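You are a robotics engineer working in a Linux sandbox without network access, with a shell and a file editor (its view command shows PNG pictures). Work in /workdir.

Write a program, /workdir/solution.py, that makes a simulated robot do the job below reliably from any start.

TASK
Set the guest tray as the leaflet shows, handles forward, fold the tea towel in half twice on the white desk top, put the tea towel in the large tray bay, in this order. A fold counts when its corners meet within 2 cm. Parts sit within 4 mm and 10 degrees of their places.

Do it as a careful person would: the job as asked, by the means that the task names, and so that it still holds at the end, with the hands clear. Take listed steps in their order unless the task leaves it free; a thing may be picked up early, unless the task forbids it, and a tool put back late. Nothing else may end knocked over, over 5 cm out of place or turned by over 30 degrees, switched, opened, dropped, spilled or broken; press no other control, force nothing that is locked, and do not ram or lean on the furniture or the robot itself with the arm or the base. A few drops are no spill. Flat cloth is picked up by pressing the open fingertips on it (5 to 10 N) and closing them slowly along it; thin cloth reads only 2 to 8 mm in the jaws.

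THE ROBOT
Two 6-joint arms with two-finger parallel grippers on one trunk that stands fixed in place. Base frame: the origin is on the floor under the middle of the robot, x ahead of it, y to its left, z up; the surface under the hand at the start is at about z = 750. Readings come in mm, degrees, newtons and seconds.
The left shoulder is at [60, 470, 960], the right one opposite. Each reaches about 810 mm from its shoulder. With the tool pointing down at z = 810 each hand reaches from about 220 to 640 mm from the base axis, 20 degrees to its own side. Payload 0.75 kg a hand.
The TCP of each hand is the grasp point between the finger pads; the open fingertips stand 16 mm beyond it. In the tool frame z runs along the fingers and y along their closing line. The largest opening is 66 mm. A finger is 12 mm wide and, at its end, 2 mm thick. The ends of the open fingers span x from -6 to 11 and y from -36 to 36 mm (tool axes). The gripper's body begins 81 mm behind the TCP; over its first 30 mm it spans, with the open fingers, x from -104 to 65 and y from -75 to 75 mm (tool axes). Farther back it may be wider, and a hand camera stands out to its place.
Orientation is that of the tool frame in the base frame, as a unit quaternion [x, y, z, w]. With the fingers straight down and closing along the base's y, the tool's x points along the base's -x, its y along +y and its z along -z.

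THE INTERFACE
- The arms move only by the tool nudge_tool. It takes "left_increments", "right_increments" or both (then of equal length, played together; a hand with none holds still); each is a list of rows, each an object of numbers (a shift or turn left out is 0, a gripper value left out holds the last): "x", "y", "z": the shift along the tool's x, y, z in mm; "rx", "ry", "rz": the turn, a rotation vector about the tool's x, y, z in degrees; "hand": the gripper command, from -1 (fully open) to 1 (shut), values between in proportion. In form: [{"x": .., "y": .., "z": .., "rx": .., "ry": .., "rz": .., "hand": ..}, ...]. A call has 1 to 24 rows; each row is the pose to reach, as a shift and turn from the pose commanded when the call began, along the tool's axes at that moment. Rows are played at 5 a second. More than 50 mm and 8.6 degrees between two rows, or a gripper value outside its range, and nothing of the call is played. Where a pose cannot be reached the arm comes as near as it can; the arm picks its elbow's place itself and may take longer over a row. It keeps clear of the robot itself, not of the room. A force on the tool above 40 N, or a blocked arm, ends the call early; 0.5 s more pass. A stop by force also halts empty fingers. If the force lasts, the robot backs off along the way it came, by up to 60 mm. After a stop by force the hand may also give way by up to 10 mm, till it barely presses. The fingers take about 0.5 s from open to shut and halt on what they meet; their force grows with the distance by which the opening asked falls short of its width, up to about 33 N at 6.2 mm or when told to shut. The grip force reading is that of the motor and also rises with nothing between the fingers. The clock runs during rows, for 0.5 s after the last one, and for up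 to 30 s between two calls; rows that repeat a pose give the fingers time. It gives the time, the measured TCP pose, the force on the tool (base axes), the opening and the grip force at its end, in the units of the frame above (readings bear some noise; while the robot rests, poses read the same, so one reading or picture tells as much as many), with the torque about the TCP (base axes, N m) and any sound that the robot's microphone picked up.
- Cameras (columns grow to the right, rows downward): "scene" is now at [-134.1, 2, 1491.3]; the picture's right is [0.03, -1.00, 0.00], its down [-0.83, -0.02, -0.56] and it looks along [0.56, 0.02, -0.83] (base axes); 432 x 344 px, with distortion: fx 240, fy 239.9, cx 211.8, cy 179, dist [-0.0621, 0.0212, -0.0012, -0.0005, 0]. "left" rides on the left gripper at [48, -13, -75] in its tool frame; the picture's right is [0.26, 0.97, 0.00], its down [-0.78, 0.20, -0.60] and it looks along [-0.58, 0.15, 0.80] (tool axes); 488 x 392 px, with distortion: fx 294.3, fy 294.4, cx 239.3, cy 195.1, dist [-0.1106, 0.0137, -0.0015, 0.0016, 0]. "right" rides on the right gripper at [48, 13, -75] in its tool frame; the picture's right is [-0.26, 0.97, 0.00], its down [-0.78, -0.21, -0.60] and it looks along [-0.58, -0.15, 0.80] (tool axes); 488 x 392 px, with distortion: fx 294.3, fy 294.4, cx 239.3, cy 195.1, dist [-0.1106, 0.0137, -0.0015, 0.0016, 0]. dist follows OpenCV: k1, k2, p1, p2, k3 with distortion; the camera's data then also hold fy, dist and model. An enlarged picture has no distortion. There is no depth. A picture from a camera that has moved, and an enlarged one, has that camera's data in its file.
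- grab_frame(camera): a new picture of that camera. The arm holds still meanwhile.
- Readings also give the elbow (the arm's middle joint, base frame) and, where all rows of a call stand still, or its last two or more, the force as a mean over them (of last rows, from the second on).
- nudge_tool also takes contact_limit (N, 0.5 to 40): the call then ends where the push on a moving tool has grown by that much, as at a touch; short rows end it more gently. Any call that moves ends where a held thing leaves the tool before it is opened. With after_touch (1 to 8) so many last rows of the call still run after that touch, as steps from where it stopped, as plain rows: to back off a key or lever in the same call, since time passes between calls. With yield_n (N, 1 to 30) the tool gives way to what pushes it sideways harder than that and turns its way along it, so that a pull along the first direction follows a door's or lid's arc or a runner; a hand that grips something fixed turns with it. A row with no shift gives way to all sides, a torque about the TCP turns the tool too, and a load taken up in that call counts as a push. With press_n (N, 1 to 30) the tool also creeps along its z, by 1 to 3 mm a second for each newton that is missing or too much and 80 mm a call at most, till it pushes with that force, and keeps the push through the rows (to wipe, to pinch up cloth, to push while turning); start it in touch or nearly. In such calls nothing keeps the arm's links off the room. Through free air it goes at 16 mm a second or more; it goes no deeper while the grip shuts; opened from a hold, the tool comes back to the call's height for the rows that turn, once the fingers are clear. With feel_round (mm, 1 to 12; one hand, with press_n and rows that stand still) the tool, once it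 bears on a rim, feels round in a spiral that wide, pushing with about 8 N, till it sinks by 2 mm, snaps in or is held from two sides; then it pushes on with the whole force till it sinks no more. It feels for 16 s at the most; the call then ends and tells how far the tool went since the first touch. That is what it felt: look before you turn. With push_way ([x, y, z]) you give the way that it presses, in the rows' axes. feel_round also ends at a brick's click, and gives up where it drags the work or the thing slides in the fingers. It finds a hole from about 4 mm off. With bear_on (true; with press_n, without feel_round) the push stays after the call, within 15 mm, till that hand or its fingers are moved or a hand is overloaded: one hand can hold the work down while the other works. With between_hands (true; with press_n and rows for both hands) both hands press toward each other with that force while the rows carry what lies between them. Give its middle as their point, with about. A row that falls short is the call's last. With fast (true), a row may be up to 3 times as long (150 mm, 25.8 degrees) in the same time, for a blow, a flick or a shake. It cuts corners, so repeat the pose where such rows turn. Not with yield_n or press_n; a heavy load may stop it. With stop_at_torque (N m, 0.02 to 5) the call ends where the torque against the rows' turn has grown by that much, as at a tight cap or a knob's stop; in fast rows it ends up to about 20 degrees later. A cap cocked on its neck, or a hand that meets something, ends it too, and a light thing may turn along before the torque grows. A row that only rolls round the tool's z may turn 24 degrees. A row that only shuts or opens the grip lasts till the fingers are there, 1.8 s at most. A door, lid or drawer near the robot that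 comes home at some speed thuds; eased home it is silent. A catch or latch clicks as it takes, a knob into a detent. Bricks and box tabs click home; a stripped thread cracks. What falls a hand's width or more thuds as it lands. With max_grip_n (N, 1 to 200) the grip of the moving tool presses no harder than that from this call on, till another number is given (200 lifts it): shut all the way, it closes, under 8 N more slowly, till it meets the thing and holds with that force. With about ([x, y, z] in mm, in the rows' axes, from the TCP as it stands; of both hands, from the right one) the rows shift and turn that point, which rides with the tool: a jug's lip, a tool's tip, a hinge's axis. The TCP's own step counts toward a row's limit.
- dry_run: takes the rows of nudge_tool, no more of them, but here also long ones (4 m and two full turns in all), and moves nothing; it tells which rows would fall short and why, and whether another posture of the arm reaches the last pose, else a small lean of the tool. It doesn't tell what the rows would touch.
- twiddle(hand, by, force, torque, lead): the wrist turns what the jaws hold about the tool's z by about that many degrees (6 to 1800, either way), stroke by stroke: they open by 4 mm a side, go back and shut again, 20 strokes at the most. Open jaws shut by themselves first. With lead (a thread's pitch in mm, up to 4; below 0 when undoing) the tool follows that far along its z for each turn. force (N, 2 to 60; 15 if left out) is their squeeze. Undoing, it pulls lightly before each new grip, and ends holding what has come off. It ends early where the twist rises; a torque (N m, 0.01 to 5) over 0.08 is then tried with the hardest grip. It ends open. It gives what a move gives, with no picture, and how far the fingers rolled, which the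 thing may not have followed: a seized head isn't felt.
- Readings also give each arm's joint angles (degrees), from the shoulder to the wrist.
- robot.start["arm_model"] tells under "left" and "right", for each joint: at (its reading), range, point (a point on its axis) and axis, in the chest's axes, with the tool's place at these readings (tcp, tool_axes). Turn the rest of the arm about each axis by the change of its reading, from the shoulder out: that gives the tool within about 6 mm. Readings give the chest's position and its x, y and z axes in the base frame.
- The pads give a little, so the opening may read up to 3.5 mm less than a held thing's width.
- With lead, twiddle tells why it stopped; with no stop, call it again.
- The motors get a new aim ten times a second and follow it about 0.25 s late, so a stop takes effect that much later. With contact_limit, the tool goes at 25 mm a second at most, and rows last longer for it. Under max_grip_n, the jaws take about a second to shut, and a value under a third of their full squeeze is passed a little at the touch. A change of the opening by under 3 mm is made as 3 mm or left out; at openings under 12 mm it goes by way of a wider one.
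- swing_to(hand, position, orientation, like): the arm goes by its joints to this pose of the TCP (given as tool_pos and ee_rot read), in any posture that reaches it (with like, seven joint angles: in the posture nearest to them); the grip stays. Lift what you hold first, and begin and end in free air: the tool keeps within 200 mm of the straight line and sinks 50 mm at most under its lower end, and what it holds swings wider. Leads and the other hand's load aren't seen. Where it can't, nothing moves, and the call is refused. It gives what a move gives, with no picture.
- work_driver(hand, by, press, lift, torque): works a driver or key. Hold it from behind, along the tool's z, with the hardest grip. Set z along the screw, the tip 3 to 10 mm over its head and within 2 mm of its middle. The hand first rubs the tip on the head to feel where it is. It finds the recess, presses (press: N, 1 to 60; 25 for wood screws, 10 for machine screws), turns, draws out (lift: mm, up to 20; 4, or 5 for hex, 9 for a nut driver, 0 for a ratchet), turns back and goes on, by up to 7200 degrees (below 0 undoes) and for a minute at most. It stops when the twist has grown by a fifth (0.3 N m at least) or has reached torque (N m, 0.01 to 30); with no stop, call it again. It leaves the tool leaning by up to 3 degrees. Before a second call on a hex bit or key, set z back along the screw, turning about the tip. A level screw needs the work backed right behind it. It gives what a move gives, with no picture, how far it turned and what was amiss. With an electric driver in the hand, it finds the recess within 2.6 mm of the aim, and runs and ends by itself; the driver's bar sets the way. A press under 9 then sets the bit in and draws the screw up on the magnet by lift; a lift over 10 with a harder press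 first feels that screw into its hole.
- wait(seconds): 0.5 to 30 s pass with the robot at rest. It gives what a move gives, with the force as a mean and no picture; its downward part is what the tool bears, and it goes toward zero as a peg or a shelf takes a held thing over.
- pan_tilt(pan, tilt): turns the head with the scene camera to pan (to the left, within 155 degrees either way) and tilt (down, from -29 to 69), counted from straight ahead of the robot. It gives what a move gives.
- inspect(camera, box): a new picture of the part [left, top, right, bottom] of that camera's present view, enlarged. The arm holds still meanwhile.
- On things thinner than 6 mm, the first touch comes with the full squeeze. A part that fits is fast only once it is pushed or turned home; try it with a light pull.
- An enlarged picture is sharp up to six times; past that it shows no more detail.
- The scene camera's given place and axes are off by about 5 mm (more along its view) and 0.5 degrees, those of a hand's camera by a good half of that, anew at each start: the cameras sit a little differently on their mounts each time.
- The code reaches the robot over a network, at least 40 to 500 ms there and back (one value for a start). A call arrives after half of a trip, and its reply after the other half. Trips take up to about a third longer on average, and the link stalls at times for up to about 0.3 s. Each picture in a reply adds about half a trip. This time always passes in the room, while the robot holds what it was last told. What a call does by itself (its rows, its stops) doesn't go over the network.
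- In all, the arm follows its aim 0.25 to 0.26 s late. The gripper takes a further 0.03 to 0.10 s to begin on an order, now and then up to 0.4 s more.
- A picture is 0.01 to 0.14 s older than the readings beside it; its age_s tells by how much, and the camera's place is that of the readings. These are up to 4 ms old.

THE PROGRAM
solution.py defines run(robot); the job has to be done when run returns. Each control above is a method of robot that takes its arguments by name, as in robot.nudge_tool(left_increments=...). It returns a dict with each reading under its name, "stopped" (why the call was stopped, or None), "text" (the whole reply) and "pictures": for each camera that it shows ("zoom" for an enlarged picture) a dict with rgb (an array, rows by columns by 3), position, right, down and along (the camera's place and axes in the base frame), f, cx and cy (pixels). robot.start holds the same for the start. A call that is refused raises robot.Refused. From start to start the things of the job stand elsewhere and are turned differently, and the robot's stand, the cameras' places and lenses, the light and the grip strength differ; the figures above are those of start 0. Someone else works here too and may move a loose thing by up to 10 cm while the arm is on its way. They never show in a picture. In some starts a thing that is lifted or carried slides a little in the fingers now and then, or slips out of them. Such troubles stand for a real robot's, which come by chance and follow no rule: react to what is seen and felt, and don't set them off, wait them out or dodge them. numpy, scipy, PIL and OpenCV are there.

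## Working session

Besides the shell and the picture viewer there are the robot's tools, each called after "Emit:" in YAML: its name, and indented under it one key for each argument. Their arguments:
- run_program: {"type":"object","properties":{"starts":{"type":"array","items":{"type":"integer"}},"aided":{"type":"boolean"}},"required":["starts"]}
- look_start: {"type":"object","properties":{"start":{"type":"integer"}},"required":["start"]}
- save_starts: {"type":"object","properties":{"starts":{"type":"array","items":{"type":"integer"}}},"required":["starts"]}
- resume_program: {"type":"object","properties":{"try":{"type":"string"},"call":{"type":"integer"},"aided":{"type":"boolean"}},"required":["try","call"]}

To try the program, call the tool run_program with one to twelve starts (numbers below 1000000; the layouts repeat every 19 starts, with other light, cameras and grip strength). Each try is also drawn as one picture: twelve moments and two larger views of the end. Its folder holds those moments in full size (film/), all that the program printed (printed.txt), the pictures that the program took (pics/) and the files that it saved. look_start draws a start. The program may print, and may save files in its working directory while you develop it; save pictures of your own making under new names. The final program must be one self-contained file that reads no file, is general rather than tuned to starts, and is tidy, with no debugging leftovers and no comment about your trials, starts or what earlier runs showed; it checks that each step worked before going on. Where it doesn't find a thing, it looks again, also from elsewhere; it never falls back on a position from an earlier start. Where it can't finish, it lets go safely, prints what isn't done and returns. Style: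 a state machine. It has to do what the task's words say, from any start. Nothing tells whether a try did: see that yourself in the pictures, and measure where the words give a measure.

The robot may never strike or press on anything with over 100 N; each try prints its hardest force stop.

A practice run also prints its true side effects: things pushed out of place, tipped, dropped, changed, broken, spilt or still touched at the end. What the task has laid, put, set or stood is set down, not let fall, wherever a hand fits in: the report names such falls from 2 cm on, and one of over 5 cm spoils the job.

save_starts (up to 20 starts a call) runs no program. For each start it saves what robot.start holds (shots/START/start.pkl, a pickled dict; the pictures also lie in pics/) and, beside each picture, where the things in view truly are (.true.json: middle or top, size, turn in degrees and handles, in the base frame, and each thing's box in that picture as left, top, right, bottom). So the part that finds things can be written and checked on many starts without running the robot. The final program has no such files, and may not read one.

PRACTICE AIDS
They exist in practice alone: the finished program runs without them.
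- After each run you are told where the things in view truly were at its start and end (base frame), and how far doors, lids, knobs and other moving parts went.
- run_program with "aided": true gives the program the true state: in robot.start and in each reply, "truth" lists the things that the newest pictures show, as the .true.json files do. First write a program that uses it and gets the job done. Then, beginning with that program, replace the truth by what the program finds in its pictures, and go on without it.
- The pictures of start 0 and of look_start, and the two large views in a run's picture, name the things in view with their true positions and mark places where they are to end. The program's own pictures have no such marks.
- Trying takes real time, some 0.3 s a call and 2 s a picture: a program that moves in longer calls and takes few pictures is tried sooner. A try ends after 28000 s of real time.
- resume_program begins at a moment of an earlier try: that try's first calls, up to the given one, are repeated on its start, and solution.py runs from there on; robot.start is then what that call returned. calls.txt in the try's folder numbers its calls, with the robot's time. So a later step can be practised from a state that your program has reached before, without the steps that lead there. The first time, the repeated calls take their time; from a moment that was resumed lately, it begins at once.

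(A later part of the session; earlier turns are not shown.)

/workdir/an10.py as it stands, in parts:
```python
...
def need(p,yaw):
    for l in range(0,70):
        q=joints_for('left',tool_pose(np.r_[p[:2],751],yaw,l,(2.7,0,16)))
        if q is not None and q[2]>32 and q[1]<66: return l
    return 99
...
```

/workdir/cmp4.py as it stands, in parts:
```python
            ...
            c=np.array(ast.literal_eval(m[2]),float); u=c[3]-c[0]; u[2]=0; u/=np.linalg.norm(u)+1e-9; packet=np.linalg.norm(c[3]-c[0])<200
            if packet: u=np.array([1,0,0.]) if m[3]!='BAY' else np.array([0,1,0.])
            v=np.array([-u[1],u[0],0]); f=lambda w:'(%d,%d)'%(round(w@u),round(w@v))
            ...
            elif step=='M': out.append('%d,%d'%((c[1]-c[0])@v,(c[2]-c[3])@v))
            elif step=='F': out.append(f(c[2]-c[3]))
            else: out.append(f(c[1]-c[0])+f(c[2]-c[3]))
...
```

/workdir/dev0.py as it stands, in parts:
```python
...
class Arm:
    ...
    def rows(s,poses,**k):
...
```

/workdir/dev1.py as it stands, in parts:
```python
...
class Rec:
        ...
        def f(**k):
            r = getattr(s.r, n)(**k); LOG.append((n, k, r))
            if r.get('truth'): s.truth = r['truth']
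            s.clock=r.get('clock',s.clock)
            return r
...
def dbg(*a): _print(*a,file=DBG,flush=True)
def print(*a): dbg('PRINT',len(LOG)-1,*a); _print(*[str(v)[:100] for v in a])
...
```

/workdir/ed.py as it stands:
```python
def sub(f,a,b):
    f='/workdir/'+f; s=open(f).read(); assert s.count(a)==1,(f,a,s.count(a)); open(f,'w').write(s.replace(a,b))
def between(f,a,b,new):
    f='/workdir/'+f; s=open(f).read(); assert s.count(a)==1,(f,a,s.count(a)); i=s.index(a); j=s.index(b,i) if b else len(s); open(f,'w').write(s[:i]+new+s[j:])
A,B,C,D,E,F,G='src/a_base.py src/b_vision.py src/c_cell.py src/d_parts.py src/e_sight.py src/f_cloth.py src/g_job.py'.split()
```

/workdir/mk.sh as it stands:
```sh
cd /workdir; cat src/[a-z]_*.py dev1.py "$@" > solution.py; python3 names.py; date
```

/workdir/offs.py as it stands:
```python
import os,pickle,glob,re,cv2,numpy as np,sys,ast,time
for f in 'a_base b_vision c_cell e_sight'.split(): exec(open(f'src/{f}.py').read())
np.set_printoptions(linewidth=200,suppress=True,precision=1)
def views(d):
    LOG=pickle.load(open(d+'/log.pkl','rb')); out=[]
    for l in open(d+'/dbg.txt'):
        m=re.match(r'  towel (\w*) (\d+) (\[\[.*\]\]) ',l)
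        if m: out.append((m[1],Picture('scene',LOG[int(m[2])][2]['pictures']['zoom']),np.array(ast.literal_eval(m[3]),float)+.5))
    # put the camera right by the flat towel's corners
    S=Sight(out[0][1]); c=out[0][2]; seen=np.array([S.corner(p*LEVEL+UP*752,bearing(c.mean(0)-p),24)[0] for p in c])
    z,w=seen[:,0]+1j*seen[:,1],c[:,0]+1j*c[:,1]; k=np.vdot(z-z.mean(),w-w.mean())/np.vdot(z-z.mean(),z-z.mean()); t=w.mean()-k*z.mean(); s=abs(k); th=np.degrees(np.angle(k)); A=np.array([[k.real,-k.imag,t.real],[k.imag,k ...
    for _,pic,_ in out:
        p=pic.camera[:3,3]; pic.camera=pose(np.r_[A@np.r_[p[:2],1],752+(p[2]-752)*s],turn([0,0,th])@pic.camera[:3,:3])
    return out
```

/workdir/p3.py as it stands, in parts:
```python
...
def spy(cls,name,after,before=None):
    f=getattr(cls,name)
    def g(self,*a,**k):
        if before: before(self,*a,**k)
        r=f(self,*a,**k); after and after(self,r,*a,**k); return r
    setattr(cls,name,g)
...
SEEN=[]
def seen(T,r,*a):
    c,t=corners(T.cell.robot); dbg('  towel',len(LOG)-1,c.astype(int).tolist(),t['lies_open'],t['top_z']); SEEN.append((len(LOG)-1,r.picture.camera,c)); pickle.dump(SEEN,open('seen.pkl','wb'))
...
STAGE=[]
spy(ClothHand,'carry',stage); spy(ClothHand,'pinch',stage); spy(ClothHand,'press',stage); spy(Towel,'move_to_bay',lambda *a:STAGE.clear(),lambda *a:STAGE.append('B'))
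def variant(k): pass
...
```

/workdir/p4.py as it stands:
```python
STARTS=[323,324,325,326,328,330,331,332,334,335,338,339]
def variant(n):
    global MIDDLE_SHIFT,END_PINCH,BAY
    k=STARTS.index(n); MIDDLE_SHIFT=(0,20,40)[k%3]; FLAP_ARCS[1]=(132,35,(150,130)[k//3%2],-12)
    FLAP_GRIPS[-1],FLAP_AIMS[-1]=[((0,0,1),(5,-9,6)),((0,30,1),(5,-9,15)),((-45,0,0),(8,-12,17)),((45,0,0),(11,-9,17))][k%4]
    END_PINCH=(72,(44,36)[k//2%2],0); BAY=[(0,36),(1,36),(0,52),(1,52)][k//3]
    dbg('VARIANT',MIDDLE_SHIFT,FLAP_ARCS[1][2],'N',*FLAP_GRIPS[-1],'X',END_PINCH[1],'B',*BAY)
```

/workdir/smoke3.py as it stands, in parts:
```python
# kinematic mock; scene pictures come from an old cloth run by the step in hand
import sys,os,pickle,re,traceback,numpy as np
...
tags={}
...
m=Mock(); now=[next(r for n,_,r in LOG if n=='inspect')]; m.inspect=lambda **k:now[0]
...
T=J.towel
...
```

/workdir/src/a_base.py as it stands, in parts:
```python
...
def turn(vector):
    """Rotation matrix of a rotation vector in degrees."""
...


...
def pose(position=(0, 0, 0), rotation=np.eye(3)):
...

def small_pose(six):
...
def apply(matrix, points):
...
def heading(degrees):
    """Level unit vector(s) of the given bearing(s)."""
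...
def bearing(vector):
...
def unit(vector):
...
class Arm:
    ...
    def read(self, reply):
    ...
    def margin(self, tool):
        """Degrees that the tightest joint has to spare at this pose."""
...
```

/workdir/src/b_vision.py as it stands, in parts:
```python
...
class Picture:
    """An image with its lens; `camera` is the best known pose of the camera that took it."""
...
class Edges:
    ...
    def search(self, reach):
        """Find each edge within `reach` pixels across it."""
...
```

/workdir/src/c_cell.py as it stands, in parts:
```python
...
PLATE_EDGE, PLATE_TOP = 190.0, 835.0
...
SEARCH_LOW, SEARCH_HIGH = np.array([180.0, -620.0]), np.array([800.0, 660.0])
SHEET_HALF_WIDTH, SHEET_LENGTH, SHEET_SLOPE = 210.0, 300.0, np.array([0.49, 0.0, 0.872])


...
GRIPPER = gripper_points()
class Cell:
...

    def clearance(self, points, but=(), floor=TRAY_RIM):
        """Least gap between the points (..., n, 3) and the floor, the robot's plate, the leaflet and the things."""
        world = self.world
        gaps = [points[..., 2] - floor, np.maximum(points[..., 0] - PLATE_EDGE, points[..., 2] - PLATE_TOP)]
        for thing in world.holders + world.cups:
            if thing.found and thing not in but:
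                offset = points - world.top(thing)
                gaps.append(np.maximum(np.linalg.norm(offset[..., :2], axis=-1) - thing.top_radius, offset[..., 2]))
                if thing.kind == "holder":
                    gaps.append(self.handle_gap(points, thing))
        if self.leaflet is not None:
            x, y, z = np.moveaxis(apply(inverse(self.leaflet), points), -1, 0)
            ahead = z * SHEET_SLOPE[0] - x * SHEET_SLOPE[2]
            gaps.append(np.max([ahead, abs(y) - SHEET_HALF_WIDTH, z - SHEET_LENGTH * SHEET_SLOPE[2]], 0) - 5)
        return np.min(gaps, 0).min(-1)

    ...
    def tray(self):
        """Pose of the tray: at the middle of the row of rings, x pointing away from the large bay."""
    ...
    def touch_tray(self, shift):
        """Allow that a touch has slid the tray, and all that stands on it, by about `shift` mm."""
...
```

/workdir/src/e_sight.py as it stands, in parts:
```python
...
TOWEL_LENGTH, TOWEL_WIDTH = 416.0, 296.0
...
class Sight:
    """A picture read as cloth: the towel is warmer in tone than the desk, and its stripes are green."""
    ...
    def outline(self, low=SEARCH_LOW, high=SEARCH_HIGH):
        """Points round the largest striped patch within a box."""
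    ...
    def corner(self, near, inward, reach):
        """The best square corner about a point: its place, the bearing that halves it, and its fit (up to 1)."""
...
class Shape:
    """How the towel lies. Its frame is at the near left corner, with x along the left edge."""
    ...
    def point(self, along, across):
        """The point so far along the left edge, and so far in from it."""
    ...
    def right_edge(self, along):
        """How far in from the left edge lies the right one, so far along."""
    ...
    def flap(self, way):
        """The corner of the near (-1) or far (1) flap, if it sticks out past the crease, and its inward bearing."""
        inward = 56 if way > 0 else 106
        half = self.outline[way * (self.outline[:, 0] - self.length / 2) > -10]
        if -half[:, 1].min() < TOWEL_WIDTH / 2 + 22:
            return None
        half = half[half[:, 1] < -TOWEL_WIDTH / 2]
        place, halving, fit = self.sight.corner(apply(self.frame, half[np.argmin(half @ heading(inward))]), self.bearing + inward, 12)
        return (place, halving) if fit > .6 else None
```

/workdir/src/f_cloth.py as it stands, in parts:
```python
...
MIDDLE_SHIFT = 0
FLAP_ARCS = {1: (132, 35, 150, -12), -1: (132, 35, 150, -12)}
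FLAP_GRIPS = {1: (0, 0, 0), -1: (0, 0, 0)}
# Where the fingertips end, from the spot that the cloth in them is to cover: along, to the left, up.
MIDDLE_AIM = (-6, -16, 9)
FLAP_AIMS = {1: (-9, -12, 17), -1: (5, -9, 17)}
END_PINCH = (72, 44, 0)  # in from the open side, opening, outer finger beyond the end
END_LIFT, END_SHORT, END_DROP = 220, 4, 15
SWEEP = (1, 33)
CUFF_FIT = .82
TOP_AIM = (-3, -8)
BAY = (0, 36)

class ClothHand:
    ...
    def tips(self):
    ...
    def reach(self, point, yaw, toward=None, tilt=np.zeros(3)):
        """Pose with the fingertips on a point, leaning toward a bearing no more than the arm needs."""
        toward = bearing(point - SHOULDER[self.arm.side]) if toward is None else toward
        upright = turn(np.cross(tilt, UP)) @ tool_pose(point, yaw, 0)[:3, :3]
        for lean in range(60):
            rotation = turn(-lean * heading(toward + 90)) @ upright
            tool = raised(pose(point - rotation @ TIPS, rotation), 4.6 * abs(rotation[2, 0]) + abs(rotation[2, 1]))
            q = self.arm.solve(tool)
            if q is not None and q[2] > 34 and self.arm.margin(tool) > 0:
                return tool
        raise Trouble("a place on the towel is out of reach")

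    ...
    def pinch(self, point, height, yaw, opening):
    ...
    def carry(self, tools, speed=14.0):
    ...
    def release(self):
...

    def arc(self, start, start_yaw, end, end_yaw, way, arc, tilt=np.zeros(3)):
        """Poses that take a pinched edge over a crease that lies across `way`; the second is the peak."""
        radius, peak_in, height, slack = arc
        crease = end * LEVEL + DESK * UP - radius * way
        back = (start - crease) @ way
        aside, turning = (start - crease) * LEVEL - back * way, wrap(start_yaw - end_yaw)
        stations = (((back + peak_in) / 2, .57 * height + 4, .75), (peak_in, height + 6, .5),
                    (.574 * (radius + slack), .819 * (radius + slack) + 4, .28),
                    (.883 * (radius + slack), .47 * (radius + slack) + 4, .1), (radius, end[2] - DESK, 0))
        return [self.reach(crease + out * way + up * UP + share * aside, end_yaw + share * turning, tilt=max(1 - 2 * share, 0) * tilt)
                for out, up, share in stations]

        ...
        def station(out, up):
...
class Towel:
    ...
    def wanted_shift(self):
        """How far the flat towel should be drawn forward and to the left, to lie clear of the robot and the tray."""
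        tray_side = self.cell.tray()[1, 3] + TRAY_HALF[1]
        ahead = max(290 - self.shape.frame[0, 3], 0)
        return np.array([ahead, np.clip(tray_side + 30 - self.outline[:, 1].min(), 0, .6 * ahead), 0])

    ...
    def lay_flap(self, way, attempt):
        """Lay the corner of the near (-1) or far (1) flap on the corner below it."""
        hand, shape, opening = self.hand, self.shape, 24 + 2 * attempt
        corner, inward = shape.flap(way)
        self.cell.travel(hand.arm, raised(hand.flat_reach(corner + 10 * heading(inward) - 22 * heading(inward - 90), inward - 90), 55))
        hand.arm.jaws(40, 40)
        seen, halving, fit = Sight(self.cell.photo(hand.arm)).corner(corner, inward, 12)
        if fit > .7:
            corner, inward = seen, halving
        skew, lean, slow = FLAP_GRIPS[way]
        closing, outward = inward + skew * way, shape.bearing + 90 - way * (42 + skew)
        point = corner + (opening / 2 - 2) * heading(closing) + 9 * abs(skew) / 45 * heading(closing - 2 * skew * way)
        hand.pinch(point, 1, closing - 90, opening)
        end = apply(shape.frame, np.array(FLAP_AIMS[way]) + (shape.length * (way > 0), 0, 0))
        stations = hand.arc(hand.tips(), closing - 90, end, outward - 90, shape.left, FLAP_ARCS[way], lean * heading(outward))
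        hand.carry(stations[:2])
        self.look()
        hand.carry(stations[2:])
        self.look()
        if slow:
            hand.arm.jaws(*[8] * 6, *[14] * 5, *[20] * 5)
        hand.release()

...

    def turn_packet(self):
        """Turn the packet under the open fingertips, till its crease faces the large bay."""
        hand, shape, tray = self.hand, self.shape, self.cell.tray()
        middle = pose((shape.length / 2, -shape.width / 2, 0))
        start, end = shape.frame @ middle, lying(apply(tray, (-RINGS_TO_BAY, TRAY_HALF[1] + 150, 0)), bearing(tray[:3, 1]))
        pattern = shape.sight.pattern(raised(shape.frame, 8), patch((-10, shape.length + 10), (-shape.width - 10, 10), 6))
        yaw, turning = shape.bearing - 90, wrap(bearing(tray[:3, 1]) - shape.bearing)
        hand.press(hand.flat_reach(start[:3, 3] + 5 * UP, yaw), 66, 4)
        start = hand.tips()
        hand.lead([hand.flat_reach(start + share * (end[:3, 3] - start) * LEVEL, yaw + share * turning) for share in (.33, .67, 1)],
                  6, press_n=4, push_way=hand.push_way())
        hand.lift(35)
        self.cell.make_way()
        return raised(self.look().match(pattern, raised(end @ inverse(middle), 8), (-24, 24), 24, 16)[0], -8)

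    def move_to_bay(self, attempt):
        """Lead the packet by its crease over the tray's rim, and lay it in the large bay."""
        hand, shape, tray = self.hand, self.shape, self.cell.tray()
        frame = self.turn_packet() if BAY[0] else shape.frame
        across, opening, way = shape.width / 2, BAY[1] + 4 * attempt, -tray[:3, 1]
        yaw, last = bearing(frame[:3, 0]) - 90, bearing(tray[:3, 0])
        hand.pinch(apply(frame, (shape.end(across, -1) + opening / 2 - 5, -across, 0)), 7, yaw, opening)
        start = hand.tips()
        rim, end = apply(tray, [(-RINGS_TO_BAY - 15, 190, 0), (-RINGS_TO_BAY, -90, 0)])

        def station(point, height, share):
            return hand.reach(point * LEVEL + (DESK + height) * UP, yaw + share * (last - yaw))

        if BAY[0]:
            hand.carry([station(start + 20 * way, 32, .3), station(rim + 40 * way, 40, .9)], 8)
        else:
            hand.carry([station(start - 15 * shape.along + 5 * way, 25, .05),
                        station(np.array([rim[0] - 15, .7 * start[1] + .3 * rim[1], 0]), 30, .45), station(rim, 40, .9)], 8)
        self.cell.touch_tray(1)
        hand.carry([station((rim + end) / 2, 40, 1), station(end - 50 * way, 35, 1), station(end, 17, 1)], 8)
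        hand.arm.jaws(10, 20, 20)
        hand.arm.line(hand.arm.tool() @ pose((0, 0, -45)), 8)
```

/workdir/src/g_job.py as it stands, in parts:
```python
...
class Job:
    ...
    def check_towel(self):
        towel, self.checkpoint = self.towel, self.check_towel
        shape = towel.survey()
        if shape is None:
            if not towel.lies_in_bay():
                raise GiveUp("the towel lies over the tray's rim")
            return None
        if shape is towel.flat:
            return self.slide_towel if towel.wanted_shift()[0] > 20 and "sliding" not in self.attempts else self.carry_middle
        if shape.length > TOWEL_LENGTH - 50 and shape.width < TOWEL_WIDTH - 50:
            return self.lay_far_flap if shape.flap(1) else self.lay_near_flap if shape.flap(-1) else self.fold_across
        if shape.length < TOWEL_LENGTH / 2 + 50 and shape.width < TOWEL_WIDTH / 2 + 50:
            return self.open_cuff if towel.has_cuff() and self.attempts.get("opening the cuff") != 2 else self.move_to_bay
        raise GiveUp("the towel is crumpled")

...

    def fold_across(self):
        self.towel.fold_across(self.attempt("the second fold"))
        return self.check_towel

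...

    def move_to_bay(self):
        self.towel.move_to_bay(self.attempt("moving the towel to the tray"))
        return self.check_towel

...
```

View /workdir/v/a.png

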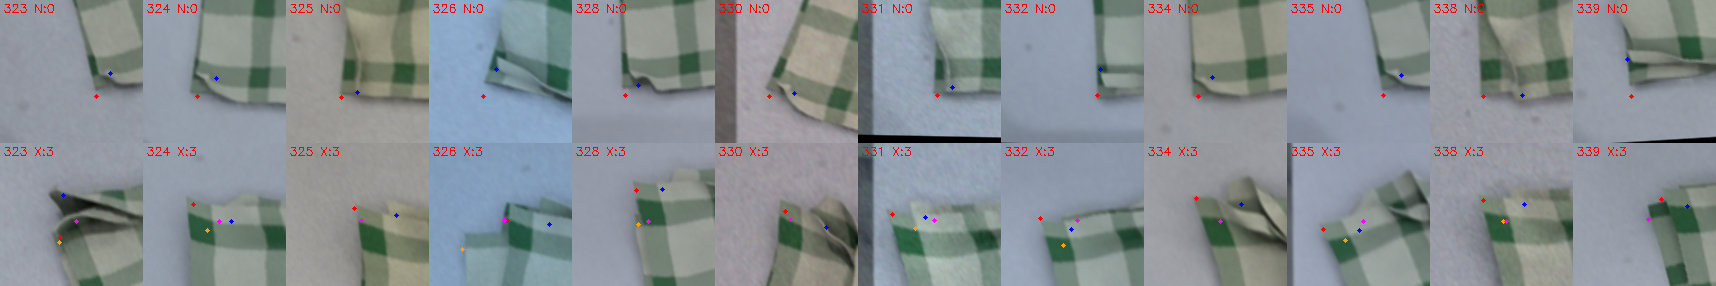

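```bash
cd /workdir && python3 - <<'EOF'
exec(open('offs.py').read())
def P(r):
    x,y,z,w=r['left_ee_rot']; return pose(r['left_tool_pos'],turn(unit(np.array([x,y,z]))*np.degrees(2*np.arctan2(np.linalg.norm([x,y,z]),w))))
for d in sorted(glob.glob('runs/029_*')+glob.glob('runs/030_*')):
    LOG=pickle.load(open(d+'/log.pkl','rb')); n=int(d[-3:]); best=[]; last=LOG[0][2]; out=[]
    for i,(name,k,r) in enumerate(LOG):
        if name=='nudge_tool' and 'left_increments' in k:
            if r['stopped'] and 'force' in r['stopped']:
                row=int(re.search(r'row (\d+)',r['stopped'])[1]); rows=k['left_increments']
                for j in (row-3,row-1):
                    G=P(last)@small_pose([rows[j].get(q,0) for q in 'x y z rx ry rz'.split()]); g=apply(G,GRIPPER); out.append(f'STOP {j+1}/{len(rows)} tcp {G[:3,3]} front {g[g[:,0].argmax()]}')
            else: g=apply(P(r),GRIPPER); best.append(g[g[:,0].argmax()])
        if 'left_tool_pos' in r: last=r
    if out or n%19 in(8,9,6,11,15,12): print(n,n%19,'max free',max(best,key=lambda p:p[0]),*out,sep=' ')
EOF
python3 -c "
import cv2; a=cv2.imread('/workdir/shots/8/pics/000_scene.png'); cv2.imwrite('/workdir/v/a.png',cv2.resize(a,None,fx=2,fy=2))" || ls shots/8/pics
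```

```text
312 8 max free [768.3 438.9 919.3] STOP 12/17 tcp [679.2 502.9 783.4] front [766.5 463.2 880.3] STOP 14/17 tcp [687.1 513.8 771.4] front [770.7 472.5 870.9]
313 9 max free [678.4 323.4 933.9]
315 11 max free [779.7 525.5 885. ]
316 12 max free [775.1 503.6 912.3]
319 15 max free [782.1 479.5 894. ]
331 8 max free [764.1 493.2 906.4] STOP 7/11 tcp [672.6 407.2 761.6] front [766.1 388.1 859.1] STOP 9/11 tcp [675.3 407.1 761.6] front [767.5 387.9 860.3]
332 9 max free [759.2 468.3 936.1] STOP 9/15 tcp [668.2 386.2 763.7] front [760.3 372.1 863.3] STOP 11/15 tcp [680.1 385.9 763.9] front [768.7 371.3 866.6] STOP 14/17 tcp [667.9 525.1 774.3] front [761.8 487.  865.6] STOP 16/17 tcp [667.9 525.1 774.3] front [761.8 487.  865.6]
334 11 max free [701.6 268.8 905.1]
335 12 max free [767.  561.1 880.1]
338 15 max free [786.6 477.6 892.7]
```

View /workdir/v/a.png

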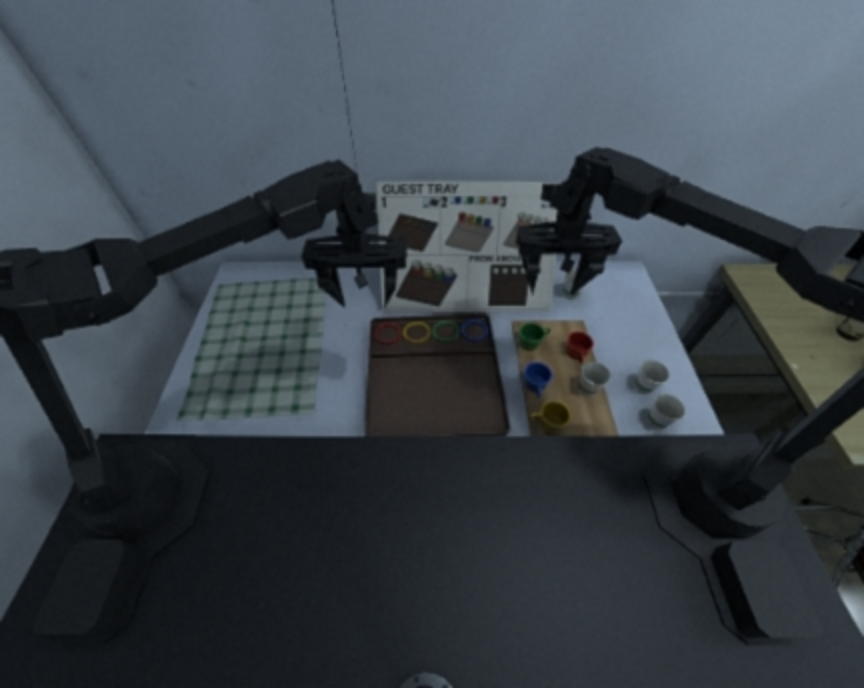

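```bash
cd /workdir && cat > off10.py <<'EOF'
exec(open('offs.py').read())
for d in sorted(glob.glob('runs/030_*')+glob.glob('runs/029_*')):
    LOG=pickle.load(open(d+'/log.pkl','rb')); SEEN={i:(cam,c) for i,cam,c in pickle.load(open(d+'/seen.pkl','rb'))}; step='begin'; out=[d[-3:]]
    for l in open(d+'/dbg.txt'):
        if l.startswith('STEP'): step=' '.join(l.split()[1:3])
        if l.startswith('SURVEY') and step[:4] in('carr','lay_'):
            i=int(l.split()[1]); p=Picture('scene',LOG[i][2]['pictures']['zoom']); p.camera,c=SEEN[i]; s=Shape(Sight(p)); r=[]
            for way,k,j in((-1,1,0),(1,2,3)):
                half=s.outline[way*(s.outline[:,0]-s.length/2)>-10]; waist=min(s.right_edge(a) for a in np.arange(170,251,10)); laid=np.linalg.norm(c[k]-c[j])<60
                inward=56 if way>0 else 106; h=half[half[:,1]<-140]
                pl,hv,fit=s.sight.corner(apply(s.frame,h[np.argmin(h@heading(inward))]),s.bearing+inward,12)
                r.append('%s%d/%d/%.1f'%('=' if laid else '>',-half[:,1].min(),waist,fit)+('' if laid else '/e%d/%d'%(np.linalg.norm((pl-c[k])[:2]),hv-s.bearing)))
            out.append(' '.join(r)+' |')
    if len(out)>1: print(*out)
EOF
python3 off10.py
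```

```text
305 >209/144/0.9/e2/111 >196/144/0.9/e3/61 | >206/144/0.9/e2/106 =145/144/0.5 | =150/148/0.5 =150/148/0.5 |
306 >200/136/0.9/e2/116 >195/136/0.9/e1/66 | >200/137/0.9/e3/111 =143/137/0.5 | =150/145/0.5 =146/145/0.5 |
309 >211/139/0.9/e3/111 >185/139/0.9/e4/61 | >213/144/0.9/e4/106 =146/144/0.5 | =151/149/0.5 =151/149/0.5 |
312 >199/139/0.9/e4/116 >186/139/0.9/e5/56 | >200/150/0.9/e5/106 =152/150/0.5 | =153/151/0.5 =153/151/0.5 |Traceback (most recent call last):
  File "/workdir/off10.py", line 11, in <module>
    pl,hv,fit=s.sight.corner(apply(s.frame,h[np.argmin(h@heading(inward))]),s.bearing+inward,12)
                                             ~~~~~~~~~^^^^^^^^^^^^^^^^^^^
    return _wrapfunc(a, 'argmin', axis=axis, out=out, **kwds)
    return bound(*args, **kwds)
ValueError: attempt to get argmin of an empty sequence
```

```bash
cd /workdir && sed -i 's/h=half\[half\[:,1\]<-140\]/h=half[half[:,1]<half[:,1].min()+25]/' off10.py && python3 off10.py | tail -15
```

```text
315 >201/139/0.9/e1/116 >195/139/0.9/e0/61 | >195/127/0.9/e0/111 =131/127/0.5 | =157/154/0.5 =158/154/0.5 |
316 >204/141/0.9/e6/116 >194/141/0.9/e8/60 | >203/145/0.9/e6/111 =147/145/0.5 | =153/150/0.5 =152/150/0.5 |
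319 >200/142/0.9/e7/116 >198/142/0.9/e8/66 | >199/146/0.9/e8/111 =148/146/0.5 | =154/152/0.5 =154/152/0.5 |
323 >200/139/0.9/e5/116 >196/139/0.9/e7/61 | >202/142/0.9/e5/111 =144/142/0.5 | =156/153/0.5 =156/153/0.5 |
324 >214/137/0.9/e3/111 >170/137/0.9/e6/61 | >216/145/0.9/e3/106 =150/145/0.5 | =154/152/0.5 =154/152/0.5 |
325 >225/138/0.9/e2/106 >150/138/0.5/e48/56 | =149/143/0.5 >153/143/0.5/e56/56 |
326 >203/136/0.9/e8/116 >190/136/0.9/e6/56 | >201/142/0.9/e8/111 =143/142/0.5 | =147/139/0.5 =144/139/0.5 |
328 >215/140/0.9/e6/111 >167/140/0.5/e62/56 | =149/144/0.5 >172/144/0.8/e8/61 | =153/152/0.5 =153/152/0.5 |
330 >227/139/1.0/e4/106 >145/139/0.5/e53/56 | =153/143/0.5 >149/143/0.5/e53/56 |
331 >199/136/0.9/e2/116 >193/136/0.9/e5/66 | >203/143/0.9/e1/111 =147/143/0.5 | =150/147/0.5 =148/147/0.5 |
332 >213/138/0.9/e1/111 >178/138/0.9/e2/51 | >214/144/0.9/e2/106 =146/144/0.5 | =156/155/0.5 =157/155/0.5 |
334 >228/140/0.9/e2/106 >153/140/0.5/e56/56 | =151/147/0.5 >159/147/0.5/e63/56 |
335 >199/137/0.9/e5/115 >196/137/0.9/e5/61 | >201/140/0.9/e3/111 =142/140/0.5 | =154/151/0.5 =154/151/0.5 |
338 >215/138/0.9/e1/111 >166/138/0.5/e68/56 | =152/142/0.5 >170/142/0.5/e64/56 | =151/148/0.5 =150/148/0.5 |
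339 >224/139/0.9/e7/106 >148/139/0.5/e54/55 | =151/144/0.5 >156/144/0.5/e57/51 |
```

```bash
cd /workdir && python3 - <<'EOF'
from ed import *
between(E,'''        inward = 56 if way > 0 else 106''',None,'''        inward, waist = 58 if way > 0 else 110, min(map(self.right_edge, self.length / 2 + np.arange(-40, 41, 10)))
        half = self.outline[way * (self.outline[:, 0] - self.length / 2) > -10]
        if -half[:, 1].min() < waist + 17:
            return None
        half = half[half[:, 1] < half[:, 1].min() + 12]
        place, halving, fit = self.sight.corner(apply(self.frame, half[np.argmin(half @ heading(inward))]), self.bearing + inward, 12)
        return (place, halving) if fit > .6 else None
''')
sub(C,'''SHEET_HALF_WIDTH, SHEET_LENGTH, SHEET_SLOPE = 210.0, 300.0, np.array([0.49, 0.0, 0.872])''','''SHEET_HALF_WIDTH, SHEET_LENGTH, SHEET_SLOPE = 210.0, 300.0, np.array([0.49, 0.0, 0.872])
SHEET_TO_WALL = 172.0''')
sub(C,'''    def clearance(self''','''    def wall(self):
        """The x of the wall behind the desk, which the leaflet stands before."""
        return np.inf if self.leaflet is None else self.leaflet[0, 3] + SHEET_TO_WALL

    def clearance(self''')
sub(C,'''floor, the robot's plate, the leaflet and the things."""''','''floor, the robot's plate, the wall, the leaflet and the things."""''')
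sub(C,'''points[..., 2] - PLATE_TOP)]''','''points[..., 2] - PLATE_TOP),
                self.wall() - points[..., 0]]''')
sub(F,'''leaning toward a bearing no more than the arm needs."""''','''leaning toward a bearing no more than the arm and the wall need."""''')
sub(F,'''            if q is not None and q[2] > 34 and self.arm.margin(tool) > 0:''','''            clear = apply(tool, GRIPPER)[:, 0].max() < self.cell.wall() - 14
            if q is not None and q[2] > 34 and self.arm.margin(tool) > 0 and clear:''')
sub(F,'''ahead = max(290 - self.shape.frame[0, 3], 0)''','''ahead = max(278 - self.shape.point(self.shape.length - TOWEL_LENGTH + 4, 0)[0], 0)''')
sub(G,'towel.wanted_shift()[0] > 20','towel.wanted_shift()[0] > 16')
sub(G,'self.lay_far_flap if shape.flap(1) else self.lay_near_flap if shape.flap(-1)','self.lay_near_flap if shape.flap(-1) else self.lay_far_flap if shape.flap(1)')
sub(F,'FLAP_GRIPS = {1: (0, 0, 0), -1: (0, 0, 0)}\n','')
sub(F,'{1: (-9, -12, 17), -1: (5, -9, 17)}','{1: (-6, -14, 17), -1: (8, -4, 17)}')
sub(F,'TOP_AIM = (-3, -8)\nBAY = (0, 36)','TOP_AIM = (6, -4)\nBAY_PINCH = 44')
sub(F,'220, 4, 15','220, 16, 15')
sub(F,'END_PINCH = (72, 44, 0)','END_PINCH = (72, 36, 0)')
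sub(F,'''    def arc(self, start, start_yaw, end, end_yaw, way, arc, tilt=np.zeros(3)):''','''    def arc(self, start, start_yaw, end, end_yaw, way, arc):''')
sub(F,''', tilt=max(1 - 2 * share, 0) * tilt)''',')')
between(F,'        skew, lean, slow = FLAP_GRIPS[way]','    def fold_across','''        hand.pinch(corner + (opening / 2 - 2) * heading(inward), 1, inward - 90, opening)
        end = apply(shape.frame, np.array(FLAP_AIMS[way]) + (shape.length * (way > 0), 0, 0))
        stations = hand.arc(hand.tips(), inward - 90, end, shape.bearing - 42 * way, shape.left, FLAP_ARCS[way])
        hand.carry(stations[:2])
        hand.carry(stations[2:])
        hand.release()

''')
between(F,'    def turn_packet','    def move_to_bay','')
between(F,'        frame = self.turn_packet()','        start = hand.tips()\n        rim','''        across, opening, way = shape.width / 2, BAY_PINCH + 4 * attempt, -tray[:3, 1]
        yaw, last = shape.bearing - 90, bearing(tray[:3, 0])
        hand.pinch(shape.point(shape.end(across, -1) + opening / 2 - 5, across), 7, yaw, opening)
''')
between(F,'        if BAY[0]:','        self.cell.touch_tray(1)','''        hand.carry([station(start - 15 * shape.along + 5 * way, 25, .05),
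                    station(np.array([rim[0] - 15, .7 * start[1] + .3 * rim[1], 0]), 30, .45), station(rim, 40, .9)], 8)
''')
s=open('p3.py').read().replace("spy(ClothHand,'carry',stage); spy(ClothHand,'pinch',stage); spy(ClothHand,'press',stage); ","")
open('p3.py','w').write(s)
open('p4.py','w').write('''STARTS=[342,343,345,347,348,349,350,351,354,356,357,360]
def variant(n):
    global MIDDLE_SHIFT,END_PINCH,MIDDLE_AIM
    k=STARTS.index(n); MIDDLE_SHIFT=(12,18)[k%2]; FLAP_ARCS[-1]=(135,35,150,(-3,5,13)[k%3]); MIDDLE_AIM=(-6,(-16,-10)[k//6],9)
    END_PINCH=(72,(36,30)[k//2%2],0)
    dbg('VARIANT',MIDDLE_SHIFT,MIDDLE_AIM[1],'N',FLAP_ARCS[-1][3],'X',END_PINCH[1])
''')
s=open('cmp4.py').read()
s=s.replace("""            if packet: u=np.array([1,0,0.]) if m[3]!='BAY' else np.array([0,1,0.])""","""            if packet: u=np.array([0,1,0.]) if m[3]=='BAY' else np.array([np.cos(np.radians(float(l.split()[-1]))),np.sin(np.radians(float(l.split()[-1]))),0])""")
s=s.replace("elif step=='F': out.append(f(c[2]-c[3]))","elif step=='N' and np.linalg.norm(c[2]-c[3])>60: out.append(f(c[1]-c[0]))")
open('cmp4.py','w').write(s)
EOF
sh mk.sh p3.py p4.py && for n in 342; do OMP_NUM_THREADS=1 python3 smoke3.py runs/022_start207 $n 2>&1 | tail -8; done
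```

```text
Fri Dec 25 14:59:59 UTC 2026
carry_middle
lay_near_flap
lay_near_flap
fold_across
move_to_bay
ok 89 249.6999999999952
```

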